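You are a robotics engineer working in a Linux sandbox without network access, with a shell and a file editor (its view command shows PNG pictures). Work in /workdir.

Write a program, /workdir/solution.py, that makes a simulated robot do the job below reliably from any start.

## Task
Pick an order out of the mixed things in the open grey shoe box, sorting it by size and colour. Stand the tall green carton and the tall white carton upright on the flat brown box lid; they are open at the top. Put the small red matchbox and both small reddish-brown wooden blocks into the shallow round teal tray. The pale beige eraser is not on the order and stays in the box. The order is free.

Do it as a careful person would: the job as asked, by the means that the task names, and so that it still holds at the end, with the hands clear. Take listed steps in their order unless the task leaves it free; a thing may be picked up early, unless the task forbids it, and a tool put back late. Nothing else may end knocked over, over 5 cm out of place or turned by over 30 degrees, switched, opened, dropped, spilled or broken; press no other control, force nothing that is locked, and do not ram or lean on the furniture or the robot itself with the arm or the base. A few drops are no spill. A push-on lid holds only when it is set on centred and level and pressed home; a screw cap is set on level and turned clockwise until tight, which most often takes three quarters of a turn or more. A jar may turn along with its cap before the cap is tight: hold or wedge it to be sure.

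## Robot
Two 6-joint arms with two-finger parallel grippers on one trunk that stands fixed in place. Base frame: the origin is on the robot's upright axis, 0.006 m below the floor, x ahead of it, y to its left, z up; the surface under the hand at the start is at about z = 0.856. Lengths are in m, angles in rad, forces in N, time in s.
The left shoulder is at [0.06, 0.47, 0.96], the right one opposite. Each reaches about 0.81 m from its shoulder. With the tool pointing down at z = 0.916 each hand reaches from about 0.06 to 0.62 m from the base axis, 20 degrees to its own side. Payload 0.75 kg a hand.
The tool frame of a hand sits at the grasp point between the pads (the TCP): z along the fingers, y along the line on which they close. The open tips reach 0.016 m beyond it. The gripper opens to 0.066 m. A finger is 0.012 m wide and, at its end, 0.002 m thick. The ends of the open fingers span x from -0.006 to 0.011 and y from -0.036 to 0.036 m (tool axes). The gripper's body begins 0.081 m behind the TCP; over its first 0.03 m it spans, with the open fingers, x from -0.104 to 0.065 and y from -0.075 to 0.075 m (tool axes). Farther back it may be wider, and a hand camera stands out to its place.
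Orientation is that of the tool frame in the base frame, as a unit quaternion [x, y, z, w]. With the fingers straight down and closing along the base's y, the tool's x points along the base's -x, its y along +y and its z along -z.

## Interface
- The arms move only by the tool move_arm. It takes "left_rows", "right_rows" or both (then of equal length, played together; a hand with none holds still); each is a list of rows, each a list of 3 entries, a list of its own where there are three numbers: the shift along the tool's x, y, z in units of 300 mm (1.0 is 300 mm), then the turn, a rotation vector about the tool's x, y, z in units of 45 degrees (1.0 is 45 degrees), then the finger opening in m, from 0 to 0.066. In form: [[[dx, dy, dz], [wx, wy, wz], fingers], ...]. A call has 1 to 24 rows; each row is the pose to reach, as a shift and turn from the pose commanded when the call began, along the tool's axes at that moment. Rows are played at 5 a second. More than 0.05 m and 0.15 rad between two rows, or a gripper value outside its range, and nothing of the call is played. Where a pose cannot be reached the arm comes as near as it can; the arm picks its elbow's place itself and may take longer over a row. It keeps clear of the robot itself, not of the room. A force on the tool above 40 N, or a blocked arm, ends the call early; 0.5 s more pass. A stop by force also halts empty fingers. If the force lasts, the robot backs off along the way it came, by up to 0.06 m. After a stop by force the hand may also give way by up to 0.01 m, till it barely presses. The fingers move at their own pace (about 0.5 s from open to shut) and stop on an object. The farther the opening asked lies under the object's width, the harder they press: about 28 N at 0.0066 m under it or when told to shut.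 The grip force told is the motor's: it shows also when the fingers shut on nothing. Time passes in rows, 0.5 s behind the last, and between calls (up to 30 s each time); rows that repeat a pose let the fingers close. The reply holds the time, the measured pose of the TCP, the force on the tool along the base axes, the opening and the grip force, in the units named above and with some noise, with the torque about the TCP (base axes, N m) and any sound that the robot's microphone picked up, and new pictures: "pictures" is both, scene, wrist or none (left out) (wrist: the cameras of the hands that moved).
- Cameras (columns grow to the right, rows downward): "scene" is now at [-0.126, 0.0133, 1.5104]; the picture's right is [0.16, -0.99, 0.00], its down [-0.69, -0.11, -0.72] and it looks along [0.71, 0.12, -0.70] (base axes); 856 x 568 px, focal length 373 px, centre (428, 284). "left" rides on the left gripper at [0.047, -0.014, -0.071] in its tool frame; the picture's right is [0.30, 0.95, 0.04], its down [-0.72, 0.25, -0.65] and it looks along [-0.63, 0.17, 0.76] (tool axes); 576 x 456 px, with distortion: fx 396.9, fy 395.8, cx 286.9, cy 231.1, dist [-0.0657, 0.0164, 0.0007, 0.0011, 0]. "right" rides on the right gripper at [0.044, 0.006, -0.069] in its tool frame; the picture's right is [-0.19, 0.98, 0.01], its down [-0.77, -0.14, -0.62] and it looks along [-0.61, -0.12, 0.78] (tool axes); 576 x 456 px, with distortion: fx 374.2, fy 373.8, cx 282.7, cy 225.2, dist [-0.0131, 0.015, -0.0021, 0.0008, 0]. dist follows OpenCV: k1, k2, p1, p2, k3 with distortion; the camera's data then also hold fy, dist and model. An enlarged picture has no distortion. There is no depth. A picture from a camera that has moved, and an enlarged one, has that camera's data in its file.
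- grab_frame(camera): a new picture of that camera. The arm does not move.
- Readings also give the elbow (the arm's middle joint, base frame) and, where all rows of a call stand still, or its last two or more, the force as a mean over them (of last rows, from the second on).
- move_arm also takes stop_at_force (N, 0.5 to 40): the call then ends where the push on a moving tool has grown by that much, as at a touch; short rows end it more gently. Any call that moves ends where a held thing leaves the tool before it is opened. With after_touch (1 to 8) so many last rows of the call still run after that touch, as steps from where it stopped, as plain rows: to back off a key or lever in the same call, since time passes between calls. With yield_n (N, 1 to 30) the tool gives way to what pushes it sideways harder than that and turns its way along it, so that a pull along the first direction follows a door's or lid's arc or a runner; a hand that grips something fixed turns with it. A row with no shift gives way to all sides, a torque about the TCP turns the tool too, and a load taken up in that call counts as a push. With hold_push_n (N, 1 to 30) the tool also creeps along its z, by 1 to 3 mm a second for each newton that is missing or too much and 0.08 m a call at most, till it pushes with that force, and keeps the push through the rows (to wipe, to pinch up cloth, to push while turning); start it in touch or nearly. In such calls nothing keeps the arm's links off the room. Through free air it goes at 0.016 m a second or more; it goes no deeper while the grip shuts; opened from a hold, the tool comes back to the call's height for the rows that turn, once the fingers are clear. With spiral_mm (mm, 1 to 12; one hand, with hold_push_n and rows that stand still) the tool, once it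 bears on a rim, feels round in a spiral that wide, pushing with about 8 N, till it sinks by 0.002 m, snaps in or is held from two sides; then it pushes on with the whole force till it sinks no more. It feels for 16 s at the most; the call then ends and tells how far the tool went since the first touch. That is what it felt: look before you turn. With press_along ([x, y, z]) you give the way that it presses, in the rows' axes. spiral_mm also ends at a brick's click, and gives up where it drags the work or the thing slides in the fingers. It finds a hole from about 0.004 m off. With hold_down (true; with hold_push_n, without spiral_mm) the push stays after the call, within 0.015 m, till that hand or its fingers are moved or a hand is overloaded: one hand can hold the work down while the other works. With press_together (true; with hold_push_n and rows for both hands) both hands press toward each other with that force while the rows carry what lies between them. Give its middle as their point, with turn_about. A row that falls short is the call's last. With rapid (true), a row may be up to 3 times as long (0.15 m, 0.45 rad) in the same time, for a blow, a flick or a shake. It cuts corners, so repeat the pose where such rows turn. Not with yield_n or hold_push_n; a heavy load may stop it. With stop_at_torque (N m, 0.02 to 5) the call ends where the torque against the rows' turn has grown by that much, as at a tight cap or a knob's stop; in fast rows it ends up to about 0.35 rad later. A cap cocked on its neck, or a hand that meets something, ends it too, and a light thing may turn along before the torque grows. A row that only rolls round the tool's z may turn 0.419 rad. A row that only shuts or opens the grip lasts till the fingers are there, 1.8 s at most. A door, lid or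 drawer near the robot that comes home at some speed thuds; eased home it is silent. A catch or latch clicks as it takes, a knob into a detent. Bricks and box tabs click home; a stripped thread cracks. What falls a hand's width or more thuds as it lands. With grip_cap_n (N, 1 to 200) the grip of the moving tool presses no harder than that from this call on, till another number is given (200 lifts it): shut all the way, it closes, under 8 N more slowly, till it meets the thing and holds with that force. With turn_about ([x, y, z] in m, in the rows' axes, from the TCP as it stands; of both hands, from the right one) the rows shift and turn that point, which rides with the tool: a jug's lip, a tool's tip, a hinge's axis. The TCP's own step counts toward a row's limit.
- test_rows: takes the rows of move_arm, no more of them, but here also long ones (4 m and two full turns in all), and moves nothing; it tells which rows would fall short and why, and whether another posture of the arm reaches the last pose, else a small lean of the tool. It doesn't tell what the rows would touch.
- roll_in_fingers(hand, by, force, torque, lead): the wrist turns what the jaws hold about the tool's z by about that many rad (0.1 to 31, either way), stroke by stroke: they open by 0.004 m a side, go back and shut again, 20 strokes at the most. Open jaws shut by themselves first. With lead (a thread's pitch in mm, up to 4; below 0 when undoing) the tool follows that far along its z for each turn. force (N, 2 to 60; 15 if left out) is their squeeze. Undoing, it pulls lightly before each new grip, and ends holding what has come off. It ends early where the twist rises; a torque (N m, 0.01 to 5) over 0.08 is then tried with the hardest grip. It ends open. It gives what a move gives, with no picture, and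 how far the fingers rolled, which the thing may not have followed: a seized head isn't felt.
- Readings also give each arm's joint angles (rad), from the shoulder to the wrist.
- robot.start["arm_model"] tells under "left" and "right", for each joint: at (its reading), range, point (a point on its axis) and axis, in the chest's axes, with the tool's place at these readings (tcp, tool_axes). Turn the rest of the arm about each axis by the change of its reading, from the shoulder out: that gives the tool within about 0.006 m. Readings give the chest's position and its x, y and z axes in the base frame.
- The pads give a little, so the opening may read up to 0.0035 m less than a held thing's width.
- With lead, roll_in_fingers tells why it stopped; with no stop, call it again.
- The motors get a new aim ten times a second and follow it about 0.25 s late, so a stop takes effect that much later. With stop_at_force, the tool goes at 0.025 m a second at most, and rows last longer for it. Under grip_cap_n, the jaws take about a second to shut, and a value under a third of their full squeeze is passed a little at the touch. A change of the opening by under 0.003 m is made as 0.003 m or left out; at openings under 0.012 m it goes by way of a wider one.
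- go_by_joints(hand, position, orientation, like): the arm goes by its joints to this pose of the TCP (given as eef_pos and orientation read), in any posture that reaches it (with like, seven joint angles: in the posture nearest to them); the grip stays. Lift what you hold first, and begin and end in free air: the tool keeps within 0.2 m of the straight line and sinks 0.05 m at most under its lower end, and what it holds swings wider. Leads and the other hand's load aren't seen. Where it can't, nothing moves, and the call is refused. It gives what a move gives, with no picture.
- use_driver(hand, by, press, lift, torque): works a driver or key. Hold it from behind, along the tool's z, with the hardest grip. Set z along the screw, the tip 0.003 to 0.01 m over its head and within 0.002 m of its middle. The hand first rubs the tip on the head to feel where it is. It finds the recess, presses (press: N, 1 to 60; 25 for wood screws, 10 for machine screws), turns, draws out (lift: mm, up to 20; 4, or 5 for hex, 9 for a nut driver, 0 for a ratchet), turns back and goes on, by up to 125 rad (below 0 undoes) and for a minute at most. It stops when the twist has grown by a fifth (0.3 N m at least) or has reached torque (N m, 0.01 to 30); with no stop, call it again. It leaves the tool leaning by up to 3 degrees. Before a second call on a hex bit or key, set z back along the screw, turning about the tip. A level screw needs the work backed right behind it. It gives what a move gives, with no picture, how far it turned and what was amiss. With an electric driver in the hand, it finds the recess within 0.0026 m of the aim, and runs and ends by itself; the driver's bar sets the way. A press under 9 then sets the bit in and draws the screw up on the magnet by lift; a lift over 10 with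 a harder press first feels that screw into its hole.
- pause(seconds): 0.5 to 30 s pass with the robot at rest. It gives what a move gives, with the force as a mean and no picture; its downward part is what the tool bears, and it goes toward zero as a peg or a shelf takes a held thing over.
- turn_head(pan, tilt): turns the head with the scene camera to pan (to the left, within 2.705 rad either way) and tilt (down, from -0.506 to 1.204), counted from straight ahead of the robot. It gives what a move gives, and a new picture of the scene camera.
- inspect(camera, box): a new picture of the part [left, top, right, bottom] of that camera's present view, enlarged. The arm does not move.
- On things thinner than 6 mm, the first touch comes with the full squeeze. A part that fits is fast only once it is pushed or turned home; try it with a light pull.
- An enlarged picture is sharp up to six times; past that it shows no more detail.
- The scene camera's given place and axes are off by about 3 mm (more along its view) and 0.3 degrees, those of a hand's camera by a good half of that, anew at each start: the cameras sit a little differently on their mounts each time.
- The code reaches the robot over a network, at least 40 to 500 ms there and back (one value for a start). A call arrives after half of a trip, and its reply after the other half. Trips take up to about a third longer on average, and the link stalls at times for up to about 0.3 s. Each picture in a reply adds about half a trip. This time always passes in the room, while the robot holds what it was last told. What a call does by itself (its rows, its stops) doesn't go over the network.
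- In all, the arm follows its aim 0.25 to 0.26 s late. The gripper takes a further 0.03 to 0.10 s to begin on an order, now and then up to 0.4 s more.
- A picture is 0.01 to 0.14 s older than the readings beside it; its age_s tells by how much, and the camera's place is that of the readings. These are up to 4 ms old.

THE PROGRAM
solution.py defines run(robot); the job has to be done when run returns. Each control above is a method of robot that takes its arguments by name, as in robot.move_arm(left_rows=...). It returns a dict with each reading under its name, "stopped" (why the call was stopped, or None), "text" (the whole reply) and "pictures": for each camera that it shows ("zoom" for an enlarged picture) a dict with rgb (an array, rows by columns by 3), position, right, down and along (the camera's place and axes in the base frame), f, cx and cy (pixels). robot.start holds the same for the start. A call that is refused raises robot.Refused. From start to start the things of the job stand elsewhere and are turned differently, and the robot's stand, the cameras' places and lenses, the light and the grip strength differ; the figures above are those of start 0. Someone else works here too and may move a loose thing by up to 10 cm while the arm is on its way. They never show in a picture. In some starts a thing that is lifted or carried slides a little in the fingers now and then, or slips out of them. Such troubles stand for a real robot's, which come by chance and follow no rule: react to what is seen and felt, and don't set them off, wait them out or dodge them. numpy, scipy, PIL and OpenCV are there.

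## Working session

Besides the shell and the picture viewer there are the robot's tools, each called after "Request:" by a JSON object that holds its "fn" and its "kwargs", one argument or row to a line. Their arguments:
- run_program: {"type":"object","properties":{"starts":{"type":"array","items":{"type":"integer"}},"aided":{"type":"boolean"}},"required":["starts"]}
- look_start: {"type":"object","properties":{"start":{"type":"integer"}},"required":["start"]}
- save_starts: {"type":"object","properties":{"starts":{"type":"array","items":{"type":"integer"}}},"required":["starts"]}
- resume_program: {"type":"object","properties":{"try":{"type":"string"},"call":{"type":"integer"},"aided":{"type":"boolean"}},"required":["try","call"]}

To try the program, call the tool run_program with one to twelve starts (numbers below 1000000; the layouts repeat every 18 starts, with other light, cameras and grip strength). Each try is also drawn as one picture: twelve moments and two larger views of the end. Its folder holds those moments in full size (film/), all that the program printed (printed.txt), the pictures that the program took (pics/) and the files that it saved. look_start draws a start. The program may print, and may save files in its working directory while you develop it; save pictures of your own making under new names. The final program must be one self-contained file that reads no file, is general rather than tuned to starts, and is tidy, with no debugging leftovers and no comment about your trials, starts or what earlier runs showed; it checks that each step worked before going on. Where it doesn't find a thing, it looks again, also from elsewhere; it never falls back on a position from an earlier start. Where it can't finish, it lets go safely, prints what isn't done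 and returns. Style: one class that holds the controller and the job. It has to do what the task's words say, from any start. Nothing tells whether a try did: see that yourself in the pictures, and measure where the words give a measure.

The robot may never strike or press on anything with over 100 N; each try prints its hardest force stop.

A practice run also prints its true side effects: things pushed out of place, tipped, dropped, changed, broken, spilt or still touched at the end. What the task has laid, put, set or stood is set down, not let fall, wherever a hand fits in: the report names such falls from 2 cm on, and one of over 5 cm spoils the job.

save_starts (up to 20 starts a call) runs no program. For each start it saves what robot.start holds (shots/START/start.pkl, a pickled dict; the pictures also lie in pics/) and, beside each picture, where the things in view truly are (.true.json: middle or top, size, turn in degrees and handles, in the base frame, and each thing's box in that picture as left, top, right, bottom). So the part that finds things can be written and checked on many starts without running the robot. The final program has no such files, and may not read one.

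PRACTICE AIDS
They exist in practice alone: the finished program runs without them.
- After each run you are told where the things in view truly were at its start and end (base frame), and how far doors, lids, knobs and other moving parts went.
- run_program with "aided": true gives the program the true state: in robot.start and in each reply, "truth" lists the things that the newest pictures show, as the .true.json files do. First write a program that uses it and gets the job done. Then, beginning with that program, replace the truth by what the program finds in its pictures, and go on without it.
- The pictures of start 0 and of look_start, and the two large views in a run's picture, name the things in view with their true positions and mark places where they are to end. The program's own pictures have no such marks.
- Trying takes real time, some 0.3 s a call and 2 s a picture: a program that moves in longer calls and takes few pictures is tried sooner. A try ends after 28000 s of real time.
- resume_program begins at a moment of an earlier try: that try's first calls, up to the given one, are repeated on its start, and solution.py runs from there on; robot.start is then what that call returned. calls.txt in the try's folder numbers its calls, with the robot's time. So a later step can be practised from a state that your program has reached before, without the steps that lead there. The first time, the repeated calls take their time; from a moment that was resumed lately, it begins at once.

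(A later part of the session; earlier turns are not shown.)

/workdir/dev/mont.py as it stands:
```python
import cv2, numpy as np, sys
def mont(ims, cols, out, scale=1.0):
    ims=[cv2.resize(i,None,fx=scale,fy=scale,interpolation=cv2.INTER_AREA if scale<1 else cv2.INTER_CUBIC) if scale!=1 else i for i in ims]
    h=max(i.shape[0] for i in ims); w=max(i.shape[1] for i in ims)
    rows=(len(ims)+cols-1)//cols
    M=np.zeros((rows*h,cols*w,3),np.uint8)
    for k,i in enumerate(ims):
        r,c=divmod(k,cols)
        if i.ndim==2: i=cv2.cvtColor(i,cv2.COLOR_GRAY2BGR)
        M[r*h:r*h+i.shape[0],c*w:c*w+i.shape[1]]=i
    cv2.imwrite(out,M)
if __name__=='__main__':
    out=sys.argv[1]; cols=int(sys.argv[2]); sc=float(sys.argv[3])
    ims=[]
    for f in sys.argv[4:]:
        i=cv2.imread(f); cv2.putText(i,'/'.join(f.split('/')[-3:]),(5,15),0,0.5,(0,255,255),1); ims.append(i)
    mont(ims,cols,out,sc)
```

```bash
cd /workdir && cat src/f_job.py
```

```text
# ---------------------------------------------------------------- the controller and the job

# How far each joint gives for each metre of the tool's lever, and how much more under a carton.
SAG, CARTON_SAG = np.array([[0, 0.0435, 0.017, 0.035, 0.025, 0], [0, 0.029, 0.011, 0.054, 0.036, 0]])
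# How far friction holds each joint back; in the shoulder it grows with the load.
FRICTION = np.array([0.0023, 0, 0.007, 0.0013, 0.003, 0.0033])
# The doubt in each joint's zero, and in the place of an arm against the scene camera.
ARM_DOUBT = np.array([0.018, 0.018, 0.018, 0.04, 0.04, 0.05, 0.004, 0.004, 0.004])
PARKING_HEIGHT = 1.18
CARTON_GRIP, SMALL_GRIP = 24, 12
HEAD_POSES = ((-0.05, 0.85), (0.2, 0.75), (-0.3, 0.75), (0.0, 0.95))
MOST_MOVES, MOST_SETBACKS = 15, 5


def droop(hand, joints, drag, laden):
    """How far the joints come to rest from their command; `drag` tells which way each was last turned."""
    levers, friction = -error_slopes(hand, joints)[2, :6], FRICTION.copy()
    friction[1] = levers[1] * (0.05 if laden else 0.035)
    return levers * (SAG + laden * CARTON_SAG) - drag * friction


def paced(hand, joints, pace):
    """A path of joint angles as batches of rows, each of which starts and ends gently."""
    positions, axes = forward(hand, joints)
    steps = np.max([norm(np.diff(positions, axis=0)), 0.2 * abs(np.diff(joints, axis=0)).max(1),
                    0.3 * norm(spin_vector(axes[1:] @ np.swapaxes(axes[:-1], 1, 2)))], axis=0)
    marks = np.r_[0, np.cumsum(steps / pace + 1e-6)]
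    count = int(np.ceil(marks[-1] / 19))
    rows = np.arange(int(np.ceil(marks[-1] / count)) + 3)
    speeds = np.minimum(np.minimum(rows, rows[::-1]) + 0.6, 3)
    return [np.array([np.interp(marks[-1] / count * (batch + np.cumsum(speeds) / speeds.sum()), marks, angles)
                      for angles in joints.T]).T for batch in range(count)]


class OrderPicker:
    """Drives the two arms and does the job. A step that fails raises RuntimeError and is tried anew."""

    def __init__(self, robot):
        self.robot, self.readings = robot, dict(robot.start)
        self.things, self.small, self.scene = {}, [], None
        self.arms = {hand: self.new_arm(hand) for hand in SIDE}
        self.setbacks = 0

    def new_arm(self, hand):
        position = np.array(self.readings[f"{hand}_eef_pos"])
        axes = Rotation.from_quat(self.readings[f"{hand}_orientation"]).as_matrix()
        camera = make_view(self.readings["pictures"][hand])
        camera.eye, camera.axes = (camera.eye - position) @ axes, axes.T @ camera.axes
        mask_fingers(camera, OPEN)
        return Record(hand=hand, camera=camera, command=(position, axes), strength=LIFTING_LEVER,
                      opening=OPEN, laden=False, drag=np.zeros(6), trail=[], failed_grasps=[],
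                      errors=np.zeros(9), covariance=np.diag(ARM_DOUBT ** 2), sightings=0)

    # ------------------------------------------------------------ readings

    def call(self, control, **arguments):
        try:
            reply = getattr(self.robot, control)(**arguments)
        except self.robot.Refused as refusal:
            raise RuntimeError(f"{control} was refused: {refusal}") from refusal
        self.readings.update(reply)
        return reply

    def joints(self, hand):
        return np.delete(self.readings[f"{hand}_joint angles"], 2)

    def pose(self, hand):
        """The pose of the tool, corrected by what the cameras have shown."""
        errors = self.arms[hand].errors
        position, axes = forward(hand, self.joints(hand) + errors[:6])
        return position + errors[6:], axes

    def grip_width(self, hand):
        return self.readings[f"{hand}_grip_width"]

    def upward_force(self, hand):
        return self.readings[f"{hand}_contact_force"][2]

    def holding(self, hand):
        return self.arms[hand].opening == 0 and self.grip_width(hand) > 0.007

    def others(self, thing=None):
        return [other for other in [*self.things.values(), *self.small] if other is not thing]

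    # ------------------------------------------------------------ moving

    def play(self, hand, positions, axes, **options):
        """Sends poses of the tool, as the motors count them, in one call; tells why it ended early."""
        arm = self.arms[hand]
        origin, frame = arm.command
        shifts, turns = (positions - origin) @ frame / 0.3, spin_vector(frame.T @ axes) / (np.pi / 4)
        rows = [[shift, twist, float(arm.opening)] for shift, twist in zip(shifts.tolist(), turns.tolist())]
        reply = self.call("move_arm", **{f"{hand}_rows": rows}, **options)
        stop = reply["stopped"] or ("out of reach" if "out of reach" in reply["text"] else None)
        arm.command = positions[-1], axes[-1]
        if stop:
            self.anchor(hand)
        return stop

    def anchor(self, hand):
        """Tells an arm to stay where it is, so that the pose from which its rows are counted is known."""
        arm, joints = self.arms[hand], self.joints(hand)
        arm.drag = np.zeros(6)
        position, axes = arm.command = forward(hand, joints - droop(hand, joints, arm.drag, arm.laden))
        with contextlib.suppress(RuntimeError):
            self.call("go_by_joints", hand=hand, like=self.readings[f"{hand}_joint angles"],
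                      position=position.tolist(), orientation=Rotation.from_matrix(axes).as_quat().tolist())

    def set_fingers(self, hand, opening, **options):
        arm = self.arms[hand]
        arm.opening = opening
        self.play(hand, *(np.array([part] * 2) for part in arm.command), **options)

    def drive(self, hand, path, pace, retries=3):
        """Takes the joints along a path, with commands that allow for sag and friction.

        On a stretched arm friction alone can read as a large force; it then goes on more slowly.
        """
        arm, aim = self.arms[hand], self.joints(hand)
        batches = paced(hand, np.r_[[aim], path], pace)
        for number, batch in enumerate(batches):
            commands = []
            for row in batch:
                arm.drag, aim = np.clip(arm.drag + np.clip((row - aim) / 0.004, -0.7, 0.7), -1, 1), row
                commands.append(row - droop(hand, row, arm.drag, arm.laden))
            stop = self.play(hand, *forward(hand, np.array(commands)))
            reached = norm(batch - self.joints(hand)).argmin()
            arm.trail += list(batch[:reached + 1])
            if stop and retries and "force" in stop and self.joints(hand)[2] < 1.2:
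                rest = np.concatenate([batch[reached:], *batches[number + 1:]])
                return self.drive(hand, rest, max(pace / 2, 0.005), retries - 1)
            if stop:
                raise RuntimeError(f"the {hand} arm stopped: {stop}")

    def follow(self, hand, positions, axes, pace=0.033):
        """Takes the tool through true poses, and gives its offset from the last."""
        errors = self.arms[hand].errors
        self.drive(hand, np.atleast_2d(inverse(hand, positions - errors[6:], axes)) - errors[:6], pace)
        return self.pose(hand)[0] - np.atleast_2d(positions)[-1]

    def travel(self, hand, position, axes):
        """Takes an empty hand to a pose, over whatever is in the way."""
        cuboids = obstacles(self.others())
        for other in set(SIDE) - {hand}:
            tcp, frame = self.pose(other)
            cuboids.append((tcp - 0.11 * frame[:, 2], frame, np.array([0.1, 0.08, 0.13])))
        self.follow(hand, *route(hand, self.pose(hand), (position, axes), self.arms[hand].opening, cuboids))

    def park(self, hand):
        """Takes a hand to its own side, out of the scene camera's way."""
        position = np.array([0.33, SHOULDER[hand][1], PARKING_HEIGHT])
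        if norm(self.pose(hand)[0] - position) > 0.03:
            self.travel(hand, position, turn("YZ", -0.5, -1.5 * SIDE[hand]) @ DOWN)
            self.anchor(hand)

    def clear_hands(self):
        for hand in SIDE:
            self.park(hand)

    def wake(self, hand):
        """Parks a hand before anything is known of what lies below it."""
        self.anchor(hand)
        self.follow(hand, *rise(hand, *self.pose(hand), PARKING_HEIGHT))
        self.park(hand)

    # ------------------------------------------------------------ pictures

    def scene_view(self, points, border):
        """An enlarged scene picture around the points, with the arms masked."""
        points = (points[:, None] + grid((-border, border), (-border, border), [0])).reshape(-1, 3)
        pixels = project(self.scene, points)
        box = np.clip([pixels.min(0), pixels.max(0)], 0, self.scene.usable.shape[::-1]).astype(int)
        view = make_view(self.call("inspect", camera="scene", box=box.ravel().tolist())["pictures"]["zoom"])
        for hand, arm in self.arms.items():
            position, axes = self.pose(hand)
            links = np.array([SHOULDER[hand], self.readings[f"{hand}_elbow"],
                              position - WRIST_TO_TCP * axes[:, 2], position - 0.12 * axes[:, 2]])
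            parts = [(links[at:at + 2, None] + grid(*[(-0.026, 0.026)] * 3)).reshape(-1, 3) for at in range(3)]
            for part in parts + [carry(cloud, position, axes) for cloud in hand_points(hand, arm.opening)]:
                view.usable[silhouette(view, part)] = 0
        return view

    def hand_view(self, hand):
        """A picture from a hand, set right by the landmarks, which also tell the arm's errors."""
        arm = self.arms[hand]
        self.set_fingers(hand, arm.opening, pictures="wrist")
        view = changed(make_view(self.readings["pictures"][hand]), eye=arm.camera.eye, axes=arm.camera.axes)
        mask_fingers(view, self.grip_width(hand))
        position, axes = self.pose(hand)
        view = mounted(view, position, axes)
        slopes = error_slopes(hand, self.joints(hand) + arm.errors[:6])
        covariance = arm.covariance + np.diag([0] * 6 + [0.002 ** 2] * 3) + np.diag(ARM_DOUBT / 12) ** 2
        if not arm.sightings:
            covariance = np.linalg.inv(np.linalg.inv(covariance) + slopes[:3].T @ slopes[:3] / 0.007 ** 2)
        wobble = 0.008 * np.r_[np.cross(np.eye(3), position - points_of(self.things["box"], UP / 2)).T, np.eye(3)]
        expected = slopes @ covariance @ slopes.T + wobble @ wobble.T
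        aligned, step, rest, score = align(view, position, expected, [self.things[name] for name in HOLDERS],
                                           [self.things[name] for name in CARTONS])
        if score < 0.5:
            return view
        gain = covariance @ slopes.T @ np.linalg.inv(expected)
        arm.errors, arm.covariance = arm.errors + gain @ step, covariance - gain @ (expected - rest) @ gain.T
        arm.sightings += 1
        return aligned

    def look_down(self, hand, points, distance, earlier):
        """Looks at some points with a hand's camera, from another side than the earlier times."""
        earlier.append(outlook(self.arms[hand], points, distance, obstacles(self.others()), earlier))
        self.arms[hand].opening = OPEN
        self.travel(hand, *earlier[-1])
        return self.hand_view(hand)

    def calibrate(self, hand):
        """Shows the box to a hand's camera from two sides, and gives those views."""
        arm, earlier, views = self.arms[hand], [], []
        rim = points_of(self.things["box"], grid(*[np.linspace(-0.55, 0.55, 5)] * 2, [1]))
        self.clear_hands()
        while len(views) < 2:
            if len(earlier) == 4:
                raise RuntimeError(f"the {hand} hand's camera does not make out the box")
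            sightings = arm.sightings
            view = self.look_down(hand, rim, 0.31, earlier)
            if arm.sightings > sightings:
                views.append(view)
        return views

    # ------------------------------------------------------------ finding the things

    def nearest_hand(self, name):
        return min(SIDE, key=lambda hand: norm(SHOULDER[hand] - self.things[name].position))

    def places_on(self, name, thing):
        """The places where a thing can stand in the box, on the lid or in the tray."""
        holder = self.things[name]
        level = holder.size[2] if name == "lid" else FLOOR
        places = places_around(holder.position + level * UP, (0.2, 0.2), thing)
        return places[margin(holder, places) > 0.35 * thing.size.min()]

    def places_beside(self, name, thing):
        """The free places of the table to the left and the right of the lid or the tray."""
        places = places_around(self.things[name].position, (0.17, 0.25), thing)
        in_line = abs(within(self.things["box"], places)[:, 0]) < 0.125
        return places[in_line & on_table(places, self.others())]

    def survey(self, pan, tilt):
        """Finds the box, the lid, the tray and the cartons with the scene camera."""
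        self.scene = make_view(self.call("turn_head", pan=pan, tilt=tilt)["pictures"]["scene"])
        box = new_thing("box", [0.42, 0, 0.85])
        box = find(self.scene, box, places_around(box.position, (0.22, 0.5), box), [], doubt=(0.012, 0, 0))
        close = self.scene_view(corners(box) + 0.04 * UP, 0.07)
        found = [refine([close], box, [], (0.005, 0, 0))]
        for name in ("lid", "tray"):
            thing = new_thing(name, found[0].position)
            thing = find(self.scene, thing, places_around(thing.position, (0.22, 0.7), thing), found)
            found.append(refine([self.scene_view(corners(thing), 0.08)], thing, found))
        for thing in found:
            if thing.match < SEEN:
                raise RuntimeError(f"the {thing.name} is not found")
        self.things = dict(zip(HOLDERS, found))
        for name in CARTONS:
            carton = new_thing(name, box.position)
            self.things[name] = find(close, carton, self.places_on("box", carton), self.others(), doubt=CARTON_DOUBT)

    def measure_cartons(self):
        """Fits the cartons to the scene camera's view and a hand's views together, which tells their heights."""
        views = [self.scene_view(corners(self.things["box"]) + 0.04 * UP, 0.07)]
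        views += self.calibrate(self.nearest_hand("lid"))
        for name in CARTONS * 2:
            self.things[name] = refine(views, self.things[name], self.others(self.things[name]), CARTON_DOUBT)

    def relocate(self, view, name):
        """Looks for a large thing anew if a picture does not show it in its place; tells whether it has moved."""
        thing = self.things[name]
        others = [other for other in self.things.values() if other is not thing]
        thing.match = match_of(view, thing, others)
        if thing.match > WELL_SEEN:
            return False
        grounds = [places_around(thing.position, (0.14, 0.14), thing)]
        if name in CARTONS:
            grounds = [self.places_on("box", thing), self.places_on("lid", thing), self.places_beside("lid", thing)]
        found = best_of(find(view, thing, places, others) for places in grounds)
        if found.match < max(SEEN, thing.match + 0.08):
            return False
        self.things[name] = found
        return displacement(found, thing) > 0.015

    def look_around(self, held=None):
        """Checks with the scene camera where the large things are; tells whether any has moved."""
        view = self.scene_view(np.concatenate([corners(thing) for thing in self.things.values()]), 0.1)
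        return any([self.relocate(view, name) for name, thing in self.things.items() if thing is not held])

    def seek_carton(self, name):
        """Looks with the hands' cameras for a carton that the scene camera does not make out."""
        for holder in ("lid", "box"):
            if self.things[name].match < SEEN:
                points = self.places_on(holder, self.things[name])[::7] + 0.12 * UP
                self.relocate(self.look_down(self.nearest_hand("lid"), points, 0.31, []), name)

    def scan(self, hand, places, expected):
        """The small things on some places, seen by a hand from as many sides as it takes to find those expected."""
        large, earlier, found, unseen = list(self.things.values()), [], [], places[::29] + 0.02 * UP
        while len(unseen) and len(earlier) < 3 and len(ordered(found)) < expected:
            view = self.look_down(hand, unseen, 0.29, earlier)
            found += find_small(view, places, large + found, SMALL, expected - len(ordered(found)))
            if len(found) == len(ordered(found)):
                found += find_small(view, places, large + found, ("eraser",), 1)
            missed = ~shows(view, unseen) | hidden(view.eye, unseen, solids(*large))
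            unseen = unseen[missed] if missed.sum() > 5 else unseen
        return found

    def take_stock(self):
        """Finds the small things: in the tray, then in the box, and on the table if none is left there."""
        hand, block, large = self.nearest_hand("tray"), new_thing("block", UP), list(self.things.values())
        in_tray = self.places_on("tray", block)
        self.small = find_small(self.scene_view(corners(self.things["tray"]), 0.06), in_tray, large)
        if len(self.small) == SMALL_COUNT:
            return
        if not self.arms[hand].sightings:
            self.calibrate(hand)
        self.small = self.small + self.scan(hand, self.places_on("box", block), SMALL_COUNT - len(self.small))
        if self.waiting_small():
            return
        self.small = max(self.small_in_tray(), ordered(self.scan(hand, in_tray, SMALL_COUNT)), key=len)
        if len(self.small) == SMALL_COUNT:
            return
        beside = self.places_beside("tray", block)
        near_box = beside[:, 1] > self.things["tray"].position[1]
        for places in (beside[near_box], beside[~near_box]):
            if not self.waiting_small():
                self.small += self.scan(hand, places, SMALL_COUNT - len(ordered(self.small)))

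    # ------------------------------------------------------------ handling

    def plan_delivery(self, thing, grasps, others):
        box, lid, tray = (self.things[name] for name in HOLDERS)
        if thing.name in CARTONS:
            return plan_onto_lid(thing, grasps, box, lid, others)
        return plan_into_tray(thing, grasps, box, tray, others)

    def plan_next(self, things, holder, relay_cost):
        """The best move for one of the things: to its holder, or within the box to where that is easier."""
        taker, choices = self.arms[self.nearest_hand(holder)], []
        for thing in things:
            others = self.others(thing)
            grasps = [grasp for arm in self.arms.values() for grasp in best_grasps(arm, thing, obstacles(others))]
            choices.append((thing, grasps, others))
        best = cheapest(self.plan_delivery(*choice) for choice in choices)
        if best.cost < relay_cost + 1:
            return best
        for thing, grasps, others in choices:
            for relay in plan_relays(thing, grasps, self.things["box"], others, taker.hand):
                if relay.cost + relay_cost + 0.5 < best.cost:
                    onward = best_grasps(taker, placed(relay), obstacles(others))
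                    relay.cost += relay_cost + self.plan_delivery(placed(relay), onward, others).cost
                    best = cheapest([best, relay])
        if best.cost > TOO_COSTLY:
            raise RuntimeError(f"nothing is found that a hand can take to the {holder}")
        return best

    def hover(self, thing, grasp):
        """Takes a hand over a thing and, if its camera has the thing in sight, sets its pose by a last look."""
        positions, axes = way_in(thing, grasp)
        self.arms[grasp.hand].opening = grasp.opening
        self.travel(grasp.hand, positions[0], axes[0])
        view = self.hand_view(grasp.hand)
        if grasp.sight < 0.5:
            return
        seen = find_again(view, thing, self.others(thing))
        if seen.match < 0.55 or displacement(seen, thing) > 0.016:
            raise RuntimeError(f"the {thing.name} is not where it was")
        thing.position = seen.position
        thing.axes = turn("Z", yaw_of(thing) + np.arctan(np.tan(yaw_of(seen) - yaw_of(thing))))

    def reach_in(self, thing, grasp):
        """Lowers the open fingers around a thing in steps; if one lands on something, tries further aside."""
        hand, (positions, axes) = grasp.hand, way_in(thing, grasp)
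        across, outward = axes[-1][:, 1], unit(positions[0] - positions[-1])
        step, aside, shifts = 1, 0.0, None
        while step < len(positions):
            moment = np.array(self.readings[f"{hand}_moment"])
            lag = self.follow(hand, positions[step] + aside * across, axes[step], 0.009) @ outward
            if lag < 0.009 and (step == len(positions) - 1 or self.upward_force(hand) < 18):
                step += 1
                continue
            if shifts is None:
                side = np.copysign(1, np.cross(across, UP) @ (self.readings[f"{hand}_moment"] - moment))
                shifts = [side * shift for shift in (0.004, -0.004, 0.008, -0.008)]
            if not shifts:
                raise RuntimeError(f"the fingers do not get down around the {thing.name}")
            step, aside = max(step - 2, 0), shifts.pop(0)

    def take(self, thing, grasp):
        hand = grasp.hand
        self.hover(thing, grasp)
        try:
            self.reach_in(thing, grasp)
            self.set_fingers(hand, 0, grip_cap_n=CARTON_GRIP if thing.name in CARTONS else SMALL_GRIP)
            if not self.holding(hand) or abs(self.grip_width(hand) - grasp.width) > 0.01:
                raise RuntimeError(f"the fingers have missed the {thing.name}")
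        except RuntimeError:
            self.let_go(thing, grasp)
            raise
        self.arms[hand].laden, self.arms[hand].trail = thing.name in CARTONS, [self.joints(hand)]

    def carry_along(self, plan, part, pace):
        hand = plan.grasp.hand
        positions, axes = carrying_path(plan.thing, plan.grasp, plan.place, plan.twist, plan.height)
        lag = self.follow(hand, positions[part], axes[part], pace)
        if not self.holding(hand):
            raise RuntimeError(f"the {plan.thing.name} has slipped out of the fingers")
        if norm(lag[:2]) > 0.012 or lag[2] < -0.017:
            arm = self.arms[hand]
            if arm.laden and lever(hand, *self.pose(hand)) > arm.strength - 0.03:
                arm.strength -= 0.015
            raise RuntimeError(f"the {hand} arm lags behind with the {plan.thing.name}")

    def deliver(self, plan):
        """Carries a held thing to just above its place, planning anew if things have moved; gives the last plan."""
        thing, pace = plan.thing, 0.018 if plan.thing.name in CARTONS else 0.025
        for _ in range(4):
            plan, tray = changed(plan, thing=changed(thing)), self.things["tray"]
            delivered = [other for other in self.small_in_tray() if other is not thing]
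            self.carry_along(plan, slice(0, 2), 0.008)
            self.carry_along(plan, slice(2, WAY_UP.stop), pace)
            for part, lift in ((WAY_ACROSS, plan.height - plan.place[2]), (WAY_DOWN, 0.025)):
                self.carry_along(plan, part, pace)
                thing.position, thing.axes = plan.place + lift * UP, placed(plan).axes
                if self.look_around(thing):
                    break
            else:
                return plan
            for other in delivered:
                other.position = other.position + self.things["tray"].position - tray.position
            plan = self.plan_delivery(thing, [plan.grasp], self.others(thing))
            if plan.cost > TOO_COSTLY:
                break
        raise RuntimeError(f"no place is found for the {thing.name}")

    def set_down(self, thing, grasp):
        """Lowers a held thing until it is felt to rest; right where it is, if its place was not reached."""
        hand, (position, axes) = grasp.hand, grasp_pose(thing, grasp)
        step, most_lag = (0.005, 0.007) if thing.name in CARTONS else (0.003, 0.005)
        if norm(self.pose(hand)[0] - position) > 0.06:
            position = self.pose(hand)[0] - 0.012 * UP
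        for height in np.arange(0.012, self.things["box"].position[2] - position[2] - 0.01, -step):
            lag = self.follow(hand, position + height * UP, axes, 0.006)[2]
            if lag > (0.002 if self.upward_force(hand) > 13 else most_lag) or not self.holding(hand):
                return

    def let_go(self, thing, grasp):
        """Stops pressing, opens the fingers where they are, and draws them out the way they came in."""
        hand, arm = grasp.hand, self.arms[grasp.hand]
        arm.laden, arm.drag = False, np.zeros(6)
        try:
            position, axes = self.pose(hand)
            self.follow(hand, position + (0.005 if thing.name in SMALL else 0) * UP, axes)
        finally:
            self.set_fingers(hand, min(OPEN, max(grasp.opening, self.grip_width(hand) + 0.006)))
        positions, axes = way_in(thing, grasp)
        self.follow(hand, positions[::-1] + self.pose(hand)[0] - positions[-1], axes[::-1], 0.015)

    def carry_out(self, plan):
        """Takes a thing and sets it down as planned; if that cannot be done, puts it back."""
        thing, grasp, arm = plan.thing, plan.grasp, self.arms[plan.grasp.hand]
        if not arm.sightings:
            self.calibrate(arm.hand)
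        arm.failed_grasps.append(grasp_pose(thing, grasp))
        self.take(thing, grasp)
        rest = changed(thing)
        try:
            rest = placed(self.deliver(plan))
            arm.failed_grasps.pop()
        except RuntimeError:
            if self.holding(arm.hand):
                self.drive(arm.hand, arm.trail[::-1], 0.015)
            raise
        finally:
            thing.position, thing.axes = rest.position, rest.axes
            self.release(thing, grasp)

    def release(self, thing, grasp):
        """Sets a thing down and lets go of it, if it is still in the fingers."""
        if self.holding(grasp.hand):
            try:
                self.set_down(thing, grasp)
            finally:
                self.let_go(thing, grasp)
        self.arms[grasp.hand].laden = False

    # ------------------------------------------------------------ the job

    def waiting_cartons(self):
        return [carton for carton in map(self.things.get, CARTONS)
                if carton.match < SEEN or margin(self.things["lid"], corners(carton)).min() < 0]

    def small_in_tray(self):
        return [thing for thing in ordered(self.small) if margin(self.things["tray"], thing.position) > 0]

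    def waiting_small(self):
        return [thing for thing in ordered(self.small) if margin(self.things["tray"], thing.position) <= 0]

    def next_carton(self):
        """Makes one move with a carton; tells whether both were standing on the lid."""
        for name in CARTONS:
            self.seek_carton(name)
        waiting = self.waiting_cartons()
        if waiting:
            self.carry_out(self.plan_next([carton for carton in waiting if carton.match >= SEEN], "lid", 2))
        return not waiting

    def next_small(self):
        """Makes one move with a small thing; tells whether all were lying in the tray."""
        self.take_stock()
        done = len(self.small_in_tray()) == SMALL_COUNT
        if not done:
            self.carry_out(self.plan_next(self.waiting_small(), "tray", 6))
        return done

    def prepare(self, pan, tilt):
        """Parks the hands and finds the large things."""
        for hand in SIDE:
            self.wake(hand)
        self.survey(pan, tilt)
        self.measure_cartons()
        return True

    def step_back(self):
        self.clear_hands()
        self.look_around()

    def attempt(self, step, *arguments):
        """Gives what a step tells, or None if it fails."""
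        try:
            return step(*arguments)
        except (RuntimeError, ValueError) as trouble:
            print("Setback:", trouble)
            self.setbacks += 1
            return None

    def repeat(self, step):
        """Repeats a step until it finds its part of the job done, or has failed too often."""
        self.setbacks = 0
        for _ in range(MOST_MOVES):
            done = self.attempt(step)
            self.attempt(self.step_back)
            if done or self.setbacks >= MOST_SETBACKS:
                return

    def work(self):
        """Does both parts of the job, checks both again, and says what is left."""
        if not any(self.attempt(self.prepare, *head) for head in HEAD_POSES):
            print("Not done: nothing was moved, as the box, the lid and the tray were not made out.")
            return
        for step in (self.next_carton, self.next_small) * 2:
            self.repeat(step)
        left = [f"the {carton.name} is not seen on the lid" for carton in self.waiting_cartons()]
        if len(self.small_in_tray()) < SMALL_COUNT:
            left.append(f"only {len(self.small_in_tray())} of the {SMALL_COUNT} small things are seen in the tray")
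        print("Not done: " + "; ".join(left) + "." if left else "The order is complete.")


def run(robot):
    OrderPicker(robot).work()
```

```bash
cd /workdir && ls runs/018_start1016 runs/018_start1016/film runs/018_start1016/pics | head -150; cat dev/mv.py; cat dev/tail.py
```

```text
runs/018_start1016:
calls.txt
d010_scene.pkl
d011_scene.pkl
d012_scene.pkl
d013_scene.pkl
d015_left.pkl
d017_left.pkl
d021_left.pkl
d032_scene.pkl
d034_scene.pkl
d048_scene.pkl
d052_left.pkl
d063_scene.pkl
d065_scene.pkl
d079_scene.pkl
d080_scene.pkl
d081_scene.pkl
d083_right.pkl
d085_right.pkl
d087_right.pkl
d089_right.pkl
d100_scene.pkl
d102_scene.pkl
d117_scene.pkl
d118_scene.pkl
d120_right.pkl
d124_right.pkl
d129_scene.pkl
d130_scene.pkl
d132_right.pkl
d134_right.pkl
d145_scene.pkl
d147_scene.pkl
d161_scene.pkl
d162_scene.pkl
d164_right.pkl
d166_right.pkl
d179_scene.pkl
d180_scene.pkl
d182_right.pkl
d193_scene.pkl
d194_scene.pkl
d196_right.pkl
d201_scene.pkl
d202_scene.pkl
d204_right.pkl
d206_right.pkl
d228_scene.pkl
d229_scene.pkl
d230_scene.pkl
d232_right.pkl
d237_scene.pkl
d238_scene.pkl
d240_right.pkl
d242_right.pkl
d264_scene.pkl
d265_scene.pkl
d267_right.pkl
d269_right.pkl
d290_scene.pkl
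d291_scene.pkl
d293_right.pkl
d298_scene.pkl
d299_scene.pkl
d301_right.pkl
d305_right.pkl
d326_scene.pkl
film
film.png
log.txt
moves.pkl
pics
printed.txt
solution.py
v017_cal0.jpg
v017_cal1.jpg
v021_again.jpg
v032_around.jpg
v034_around.jpg
v048_around.jpg
v052_again.jpg
v063_around.jpg
v065_around.jpg
v079_around.jpg
v080_around.jpg
v081_small.jpg
v085_cal0.jpg
v085_cal1.jpg
v087_small.jpg
v089_again.jpg
v100_around.jpg
v102_around.jpg
v117_around.jpg
v118_small.jpg
v120_small.jpg
v124_again.jpg
v129_around.jpg
v130_small.jpg
v132_small.jpg
v134_again.jpg
v145_around.jpg
v147_around.jpg
v161_around.jpg
v162_small.jpg
v164_small.jpg
v166_again.jpg
v179_around.jpg
v180_small.jpg
v182_small.jpg
v193_around.jpg
v194_small.jpg
v196_small.jpg
v201_around.jpg
v202_small.jpg
v204_small.jpg
v206_again.jpg
v228_around.jpg
v229_around.jpg
v230_small.jpg
v232_small.jpg
v237_around.jpg
v238_small.jpg
v240_small.jpg
v242_again.jpg
v264_around.jpg
v265_small.jpg
v267_small.jpg
v269_again.jpg
v290_around.jpg
v291_small.jpg
v293_small.jpg
v298_around.jpg
v299_small.jpg
v301_small.jpg
v305_again.jpg
v326_around.jpg

runs/018_start1016/film:
00_0s.png
01_26s.png
02_72s.png
03_99s.png
04_133s.png
05_167s.png
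06_245s.png
07_326s.png
08_403s.png
09_546s.png
10_786s.png
import sys; sys.path.insert(0,'dev')
from lib import *
L=pickle.load(open(sys.argv[1]+'/moves.pkl','rb')); a,b=map(int,sys.argv[2:4])
for e in L:
    if a<=e['n']<=b: print(e['n'],e['hand'][0],'q',np.round(e['q'],2).tolist(),'q-cmd',mm(e['q']-e['cmd']),'tcp',mm(forward(e['hand'],e['q'])[0]),'cmd',mm(forward(e['hand'],e['cmd'])[0]),'F',np.rint(e['F']).astype(int),'M',np.round(e['M'],2).tolist(),int(e['laden']))


# ================= DEV TAIL
import time as _t, pickle as _pk, traceback as _tb, builtins as _b
np.set_printoptions(precision=1,suppress=True,linewidth=220)
_S=Record(n=0,me=None,k=0,log=[],view=None)
def _p(*a):
    with open('log.txt','a') as f: _b.print(f'[{_S.n:3d} {_S.me.readings["time_s"]:3.0f}]',*a,file=f)
def print(*a,**k):
    _b.print(f'[{_S.n}]',*[str(x)[:90] if 'Traceback' not in str(x) else x for x in a],flush=True); _p('PRINT',*a)
def _mm(x): return np.rint(np.asarray(x)*1000).astype(int)
def _d(t): return f'{t.name}{_mm(t.position)} y{np.degrees(yaw_of(t)):.0f} s{_mm(t.size)} m{t.match:.2f}'
def _pd(p):
    if p.cost>99: return 'none'
    g=p.grasp
    return f'{p.cost:.1f} {g.hand} {p.thing.name} g{g.cost:.1f} w{g.width*1000:.0f}/{g.opening*1000:.0f} {np.rint(Rotation.from_matrix(g.axes@DOWN).as_euler("ZXY",degrees=True)).astype(int)} off{_mm(g.offset)} back{_mm(g.back)} -> {p.holder.name}{_mm(p.place)} tw{np.degrees(p.twist):.0f}'
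def _save(v,ts,tag):
    im=v.rgb[...,::-1].copy(); im[v.usable==0]=im[v.usable==0]//2+np.uint8([60,0,0])
    for t in ts:
        for a in project(v,points_of(t,strokes_of(v,t,[o for o in ts if o is not t],150 if t.size.max()>.1 else 40)))[::2]:
            if abs(a).max()<3000: cv2.circle(im,(int(a[0]*16),int(a[1]*16)),16,(255,0,255),-1,cv2.LINE_AA,4)
    cv2.imwrite(f'v{_S.n:03d}_{tag}.jpg',im)
def _wrap(name,after):
    f=getattr(OrderPicker,name)
    def g(self,*a,**k):
        _S.me=self; r=f(self,*a,**k); after(self,r,*a,**k); return r
    setattr(OrderPicker,name,g)
def _gw(name,after):
    f=globals()[name]
    def g(*a,**k):
        r=f(*a,**k); after(r,*a,**k); return r
    globals()[name]=g
def _call(s,r,c,**k):
    _S.n+=1
    ex=[l for l in r['text'].split('\n') if not l.startswith(('left_','right_','time_s','chest','head','stops so')) and 'joints allow' not in l and 'pics/' not in l]
    if c=='go_by_joints': _p('anchor',k['hand'],_mm(np.array(r[k['hand']+'_eef_pos'])-k['position']),r['stopped'] or '')
    if c in('move_arm','pause') and (ex or r['stopped']): _p('TEXT',ex,[s.joints(h).round(2).tolist() for h in SIDE if h+'_rows' in k])
_wrap('call',_call)
def _follow(s,r,h,P,A,pace=.033):
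    if pace<.03 or norm(r)>.008: _p(' ',h[0],_mm(s.pose(h)[0]),'lag',_mm(r),'F',np.rint(s.readings[h+'_contact_force']).astype(int),'M',round(float(np.cross(s.pose(h)[1][:,1],UP)@s.readings[h+'_moment']),2),'w',_mm(s.readings[h+'_grip_width']))
_wrap('follow',_follow)
_wrap('set_fingers',lambda s,r,h,o,**k:'pictures' in k or _p('  fingers',h,round(o,3),s.readings[h+'_grip_width'],s.readings[h+'_finger_force']))
def _keep(s,r,*a,**k):
    _S.view=r
    _pk.dump(dict(png=cv2.imencode('.png',r.rgb)[1],f=r.f,centre=r.centre,eye=r.eye,axes=r.axes,usable=cv2.imencode('.png',r.usable)[1],things=s.things,small=s.small,
        poses={h:s.pose(h) for h in SIDE},errors={h:s.arms[h].errors for h in SIDE},widths={h:s.readings[h+'_grip_width'] for h in SIDE}),open(f'd{_S.n:03d}_{a[0] if isinstance(a[0],str) else "scene"}.pkl','wb'))
def _play(s,r,h,P,A,**k):
    r=s.readings
    _S.log.append(dict(n=_S.n,hand=h,cmd=inverse(h,P[-1],A[-1]),q=s.joints(h),laden=s.arms[h].laden,drag=s.arms[h].drag,F=r[h+'_contact_force'],M=r[h+'_moment'],w=r[h+'_grip_width'],opening=s.arms[h].opening))
_wrap('play',_play)
_wrap('scene_view',_keep); _wrap('hand_view',_keep)
_gw('align',lambda r,*a:_p('  align',_mm(r[1]),f'{r[3]:.2f}'))
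_gw('find_again',lambda r,v,t,o:(_p('again',_d(r),'shift',_mm(r.position-t.position)),_save(v,o+[r],'again')))
_gw('find_small',lambda r,v,p,o,*a:(_p('small:',*map(_d,r)),_save(v,o+r,'small')))
_wrap('survey',lambda s,r,*a:[_p('survey',_d(t)) for t in s.things.values()])
_wrap('measure_cartons',lambda s,r:[_p('measured',_d(s.things[n])) for n in CARTONS])
_wrap('calibrate',lambda s,r,h:(_p('calibrated',h,_mm(s.arms[h].errors)),[_save(v,s.others(),f'cal{i}') for i,v in enumerate(r)]))
_wrap('look_around',lambda s,r,*a:(_p('around',r,*[_d(t) if r else f'{t.match:.2f}' for t in s.things.values()]),_save(_S.view,list(s.things.values()),'around')))
_wrap('plan_next',lambda s,r,*a:_p('PLAN',_pd(r)))
def run(robot):
    t0=_t.time()
    try: OrderPicker(robot).work()
    except Exception: print(_tb.format_exc())
    _pk.dump(_S.log,open('moves.pkl','wb'))
    _p('END real',round(_t.time()-t0),'cpu',round(_t.process_time()),'MB',__import__('resource').getrusage(0).ru_maxrss>>10)
```

```bash
cd /workdir && cat src/a_geom.py src/b_things.py; cat dev/lib.py
```

```text
"""Picks an order out of a shoe box: two cartons onto the lid, three small things into the tray.

Things are found by fitting their outlines to the edges in the pictures. The shoe box serves as
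the landmark by which each hand camera corrects the pose that its arm reports. Grasps are chosen
from a grid of candidates by reach and by the room that is left around the hand.
"""
import contextlib
import itertools
from types import SimpleNamespace as Record

import cv2
import numpy as np
from scipy.spatial.transform import Rotation

# ---------------------------------------------------------------- the arms

SIDE = {"left": -1, "right": 1}
SHOULDER = {hand: np.array([0.06, -0.47 * side, 0.96]) for hand, side in SIDE.items()}
UPPER_ARM, ELBOW_CRANK, FOREARM, WRIST_TO_TCP = 0.30585, 0.19595, 0.3, 0.19974
TOOL_IN_LINK = np.array([[0.0, 0, 1], [0, 1, 0], [-1, 0, 0]])
DOWN = np.diag([-1.0, 1, -1])
UP = np.array([0.0, 0, 1])
OPEN = 0.066


def turn(axes, *angles):
    """Rotation matrices for turns about the moving axes; the angles may be arrays."""
    angles = np.stack(np.broadcast_arrays(*angles), -1)
    flat = Rotation.from_euler(axes, angles.reshape(-1, len(axes))).as_matrix()
    return flat.reshape(angles.shape[:-1] + (3, 3))


def spin(vectors):
    """Rotation matrices for rotation vectors."""
    return Rotation.from_rotvec(vectors.reshape(-1, 3)).as_matrix().reshape(vectors.shape + (3,))


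def spin_vector(matrix):
    return Rotation.from_matrix(matrix).as_rotvec()


def norm(vectors):
    return np.linalg.norm(vectors, axis=-1)


def unit(vectors):
    return vectors / np.maximum(norm(vectors), 1e-9)[..., None]


def carry(points, position, axes):
    """Points of a frame in the base frame, for one pose of that frame or for many."""
    return points @ np.swapaxes(axes, -1, -2) + np.asarray(position)[..., None, :]


def forward(hand, joints):
    """Position and axes of the tool for one set of joint angles or many."""
    side = SIDE[hand]
    waist, shoulder, elbow, roll, pitch, twist = np.moveaxis(joints, -1, 0)
    upper_arm = turn("ZY", side * waist, shoulder + ELBOW_CRANK)
    forearm = turn("ZYX", side * waist, shoulder + elbow - np.pi / 2, side * roll)
    link = forearm @ turn("YX", pitch, side * twist)
    tcp = UPPER_ARM * upper_arm[..., 2] + FOREARM * forearm[..., 0] + WRIST_TO_TCP * link[..., 0]
    return SHOULDER[hand] + tcp, link @ TOOL_IN_LINK


def inverse(hand, position, axes):
    """Joint angles for one tool pose or many; beyond its reach the arm comes out straight."""
    side = SIDE[hand]
    wrist = position - WRIST_TO_TCP * axes[..., 2] - SHOULDER[hand]
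    heading = np.arctan2(wrist[..., 1], wrist[..., 0])
    cosine = (norm(wrist) ** 2 - UPPER_ARM ** 2 - FOREARM ** 2) / (2 * UPPER_ARM * FOREARM)
    bend = np.arccos(np.clip(cosine, -1, 1))
    lean = (np.arctan2(norm(wrist[..., :2]), wrist[..., 2])
            - np.arctan2(FOREARM * np.sin(bend), UPPER_ARM + FOREARM * np.cos(bend)))
    rest = np.swapaxes(turn("ZY", heading, lean + bend - np.pi / 2), -1, -2) @ axes @ TOOL_IN_LINK.T
    return np.stack([side * heading, lean - ELBOW_CRANK, bend + ELBOW_CRANK,
                     side * np.arctan2(rest[..., 1, 0], -rest[..., 2, 0]),
                     np.arccos(np.clip(rest[..., 0, 0], -1, 1)),
                     side * np.arctan2(rest[..., 0, 1], rest[..., 0, 2])], -1)


def error_slopes(hand, joints):
    """Shift and turn of the tool for an error in each joint's zero and in the place of the arm."""
    positions, axes = forward(hand, joints + np.r_[np.zeros((1, 6)), 1e-4 * np.eye(6)])
    steps = np.c_[positions[1:] - positions[0], spin_vector(axes[1:] @ axes[0].T)]
    return np.c_[steps.T / 1e-4, np.eye(6, 3)]


# ---------------------------------------------------------------- the things

HOLDERS = ("box", "lid", "tray")
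CARTONS = ("green carton", "white carton")
SMALL, SMALL_COUNT = ("matchbox", "block"), 3
WALL, FLOOR = 0.003, 0.004
USUAL_SIZE = {
    "box": (0.2205, 0.3205, 0.12), "lid": (0.209, 0.309, 0.0355), "tray": (0.208, 0.208, 0.021),
    "green carton": (0.121, 0.056, 0.191), "white carton": (0.115, 0.0482, 0.17),
    "matchbox": (0.053, 0.03, 0.014), "block": (0.05, 0.03, 0.02), "eraser": (0.055, 0.028, 0.02)}
# A carton bulges between its corners, and above its shoulder the flaps lean in toward the mouth.
CARTON_SHOULDER = (0.985, 0.937, 0.86)
CARTON_MOUTH = {"green carton": (0.92, 0.805, 1.015), "white carton": (0.88, 0.71, 1.012)}


def new_thing(name, position, yaw=0.0, size=None):
    """A thing with the middle of its foot at `position`."""
    return Record(name=name, position=np.array(position, float), axes=turn("Z", yaw),
                  size=np.array(USUAL_SIZE[name] if size is None else size, float), match=0.0)


def changed(record, **fields):
    return Record(**{**vars(record), **fields})


def yaw_of(thing):
    return np.arctan2(thing.axes[..., 1, 0], thing.axes[..., 0, 0])


def displacement(thing, other):
    """How far a thing lies from another pose of itself, a turn counted at its ends."""
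    skew = 0 if thing.name == "tray" else abs(np.sin(yaw_of(thing) - yaw_of(other)))
    return norm(thing.position - other.position) + skew * thing.size[0] / 2


def ordered(things):
    """Those of the small things that are on the order."""
    return [thing for thing in things if thing.name in SMALL]


def top_of(thing):
    return thing.position[2] + thing.size[2]


def within(thing, points):
    """Points in a thing's own frame."""
    return (points - thing.position) @ thing.axes


def grid(*ranges):
    return np.array(list(itertools.product(*ranges)), float)


def ring(along, across, height):
    return np.array([[along, across, 2 * height], [-along, across, 2 * height],
                     [-along, -across, 2 * height], [along, -across, 2 * height]]) / 2


def points_of(thing, shares):
    """Points that are given as shares of a thing's size, in the base frame."""
    return carry(shares * thing.size, thing.position, thing.axes)


def corners(thing):
    return points_of(thing, np.r_[ring(1, 1, 0), ring(1, 1, 1)])


def margin(holder, points):
    """How far points lie inside the outline of the box, the lid or the tray, seen from above."""
    local = within(holder, points)[..., :2]
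    if holder.name == "tray":
        return holder.size[0] / 2 - norm(local)
    return (holder.size[:2] / 2 - abs(local)).min(-1)


def on_table(points, things):
    """Which points lie outside the box, the lid and the tray, seen from above."""
    return np.all([margin(thing, points) < -0.005 for thing in things if thing.name in HOLDERS], axis=0)


def solids(*things):
    """The cuboids that make up things, each as middle, axes and half size."""
    cuboids = []
    for thing in things:
        length, width, height = thing.size
        parts = [([0, 0, height / 2], thing.size)]
        if thing.name == "box":
            parts = [([way * (length - WALL) / 2, 0, height / 2], [WALL, width, height]) for way in (1, -1)]
            parts += [([0, way * (width - WALL) / 2, height / 2], [length, WALL, height]) for way in (1, -1)]
        elif thing.name == "tray":
            parts = []
        elif thing.name in CARTONS:
            parts = [([0, 0, 0.46 * height], thing.size * [1, 1, 0.92]),
                     ([0, 0, height / 2], thing.size * CARTON_MOUTH[thing.name])]
        cuboids += [(thing.position + thing.axes @ at, thing.axes, np.array(size) / 2) for at, size in parts]
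    return cuboids


def gaps(points, cuboids):
    """Distance of each point from the nearest of the cuboids; below zero inside one."""
    result = np.ones(points.shape[:-1])
    for middle, axes, half in cuboids:
        x, y, z = np.moveaxis(abs((points - middle) @ axes) - half, -1, 0)
        outside = np.sqrt(np.maximum(x, 0) ** 2 + np.maximum(y, 0) ** 2 + np.maximum(z, 0) ** 2)
        result = np.minimum(result, outside + np.minimum(np.maximum(x, np.maximum(y, z)), 0))
    return result


def hidden(eye, points, cuboids):
    """Which points have one of the cuboids between them and the eye."""
    result = np.zeros(len(points), bool)
    reach = 1 - 0.004 / norm(points - eye)
    for middle, axes, half in cuboids:
        start, run = (eye - middle) @ axes, (points - eye) @ axes + 1e-12
        near, far = np.sort([(-half + 0.0005 - start) / run, (half - 0.0005 - start) / run], axis=0)
        result |= np.maximum(near.max(-1), 0) < np.minimum(far.min(-1), reach)
    return result


def facing(thing, eye):
    """Which of the four sides of a thing are turned toward the eye."""
    x, y, _ = within(thing, eye) / thing.size
    return np.array([y, -x, -y, x]) > 0.5


def outline(thing, eye, count):
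    """About `count` strokes along the edges that a thing shows: point pairs, as shares of its size."""
    size, seen = thing.size, facing(thing, eye)
    foot, shoulder, top, lines = ring(1, 1, 0), ring(1, 1, 1), ring(1, 1, 1), []
    if thing.name == "tray":
        angles = np.linspace(0, 2 * np.pi, count + 1)
        rim = np.c_[np.cos(angles) / 2, np.sin(angles) / 2, np.ones(count + 1)]
        rim[(rim * (within(thing, eye) / size - rim))[:, :2].sum(-1) > 0, 2] = 0.2
        lines = list(zip(rim, rim[1:]))
    else:
        if thing.name == "box":
            top -= np.sign(top) * WALL / size * np.c_[seen[[3, 1, 1, 3]], seen[[0, 0, 2, 2]], [0] * 4]
            floor = ring(*(1 - 2 * WALL / size[:2]), FLOOR / size[2])
            lines += list(zip(floor, floor + 0.95 * UP)) + list(zip(floor, np.roll(floor, 1, axis=0)))
        elif thing.name in CARTONS:
            shoulder, top = ring(*CARTON_SHOULDER), ring(*CARTON_MOUTH[thing.name])
            foot = shoulder * [1, 1, 0]
        for side in range(4):
            lines.append((top[side], top[side - 3]))
            if seen[side]:
                lines.append((foot[side], foot[side - 3]))
            if seen[side] or seen[side - 1]:
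                lines.append((foot[side], shoulder[side]))
    lengths = np.array([norm((end - start) * size) for start, end in lines])
    strokes = []
    for (start, end), number in zip(lines, np.maximum(1, np.rint(count * lengths / lengths.sum()))):
        shares = (np.arange(number)[:, None] + [0.5, 0.55]) / number
        strokes.append(start + (0.05 + 0.9 * shares.reshape(-1, 1)) * (end - start))
    return np.concatenate(strokes)


def patches(thing, eye):
    """Points at which a thing shows its own colour, as shares of its size."""
    steps = np.linspace(-0.4, 0.4, 5)
    top = grid(steps, steps, [1]) * ([0.8, 0.8, 0.2] if thing.name == "tray" else 1)
    if thing.name not in ("box", "lid") + CARTONS:
        return top
    foot = ring(0.97, 0.92, 0) if thing.name in CARTONS else ring(1, 1, 0)
    heights = (0.82, 0.87, 0.92) if thing.name in CARTONS else (0.3, 0.6, 0.85)
    sides = [foot[side] + (0.5 + step) * (foot[side - 3] - foot[side]) + height * UP
             for side in np.flatnonzero(facing(thing, eye)) for step, height in grid(steps, heights)]
    return np.reshape(sides + list(top) * (thing.name == "lid"), (-1, 3))


import sys,glob,pickle,json,time; sys.path.insert(0,'/workdir/dev')
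for _f in sorted(glob.glob('/workdir/src/*.py')): exec(compile(open(_f).read(),_f,'exec'))
from mont import mont
from plan0 import things as true_things
np.set_printoptions(precision=1,suppress=True,linewidth=220)
NM={'pasta box':'green carton','fragrant rice box':'white carton','shoe box':'box','box lid':'lid','matchbox':'matchbox','cedar block':'block','suede eraser':'eraser','teal lid':'tray'}
def conv(o):
    n=NM.get(o['name'])
    if n is None: return None
    if n=='tray': return new_thing(n,np.array(o['top'])-[0,0,.004],0)
    p=[*o['centre'][:2],o['foot_top_z'][0]]; y=np.radians(o.get('yaw',0))
    if n=='box': return new_thing(n,p,y+np.pi/2)
    if n=='lid': return new_thing(n,p,y+np.pi/2)
    return new_thing(n,p,y,o['size'])
def truth(s): return [t for t in map(conv,true_things(s)) if t]+([new_thing('matchbox',[.286,-.209,.858],np.radians(-92),[.05,.028,.013])] if s%18==17 else [])
def named(T,n): return [t for t in T if t.name==n][0]
def dots(im,st,col=(255,0,255)):
    for a in st[0::2]:
        if abs(a).max()<3000: cv2.circle(im,(int(a[0]*16),int(a[1]*16)),16,col,-1,cv2.LINE_AA,4)
def bgr(v):
    im=v.rgb[...,::-1].copy(); im[v.usable==0]=im[v.usable==0]//2+np.uint8([60,0,0]); return im
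def label(im,t): cv2.putText(im,t,(5,20),0,.6,(0,255,255),2); return im
def err(a,t):
    dy=(np.degrees(yaw_of(a)-yaw_of(t))+90)%180-90
    return f"{a.name[:5]:5s} {a.match:.2f} d{np.round((a.position-t.position)*1000).astype(int)} {dy:4.0f} s{np.round((a.size-t.size)*1000).astype(int)}"
def show(im,v,ts,col=(255,0,255)):
    for t in ts: dots(im,project(v,points_of(t,strokes_of(v,t,[o for o in ts if o is not t],150 if t.size.max()>.1 else 50))),col)
    return im

def fake(s):
    st=pickle.load(open(f'/workdir/shots/{s}/start.pkl','rb'))
    me=OrderPicker(Record(start=st,Refused=ValueError)); T=truth(s)
    me.things={t.name:t for t in T if t.name in HOLDERS+CARTONS}; me.small=[t for t in T if t.name not in me.things]
    for t in T: t.match=.9
    return me
def load(f):
    d=pickle.load(open(f,'rb')); A=d['axes']
    v=make_view(dict(rgb=cv2.imdecode(d['png'],1),f=d['f'],cx=d['centre'][0]+.5,cy=d['centre'][1]+.5,position=d['eye'],right=A[:,0],down=A[:,1],along=A[:,2]))
    v.usable=cv2.imdecode(d['usable'],0); return v,Record(**d)
def mm(x): return np.rint(np.asarray(x)*1000).astype(int)
def desc(t): return f'{t.name}{mm(t.position)} y{np.degrees(yaw_of(t)):.0f} s{mm(t.size)} m{t.match:.2f}'
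```

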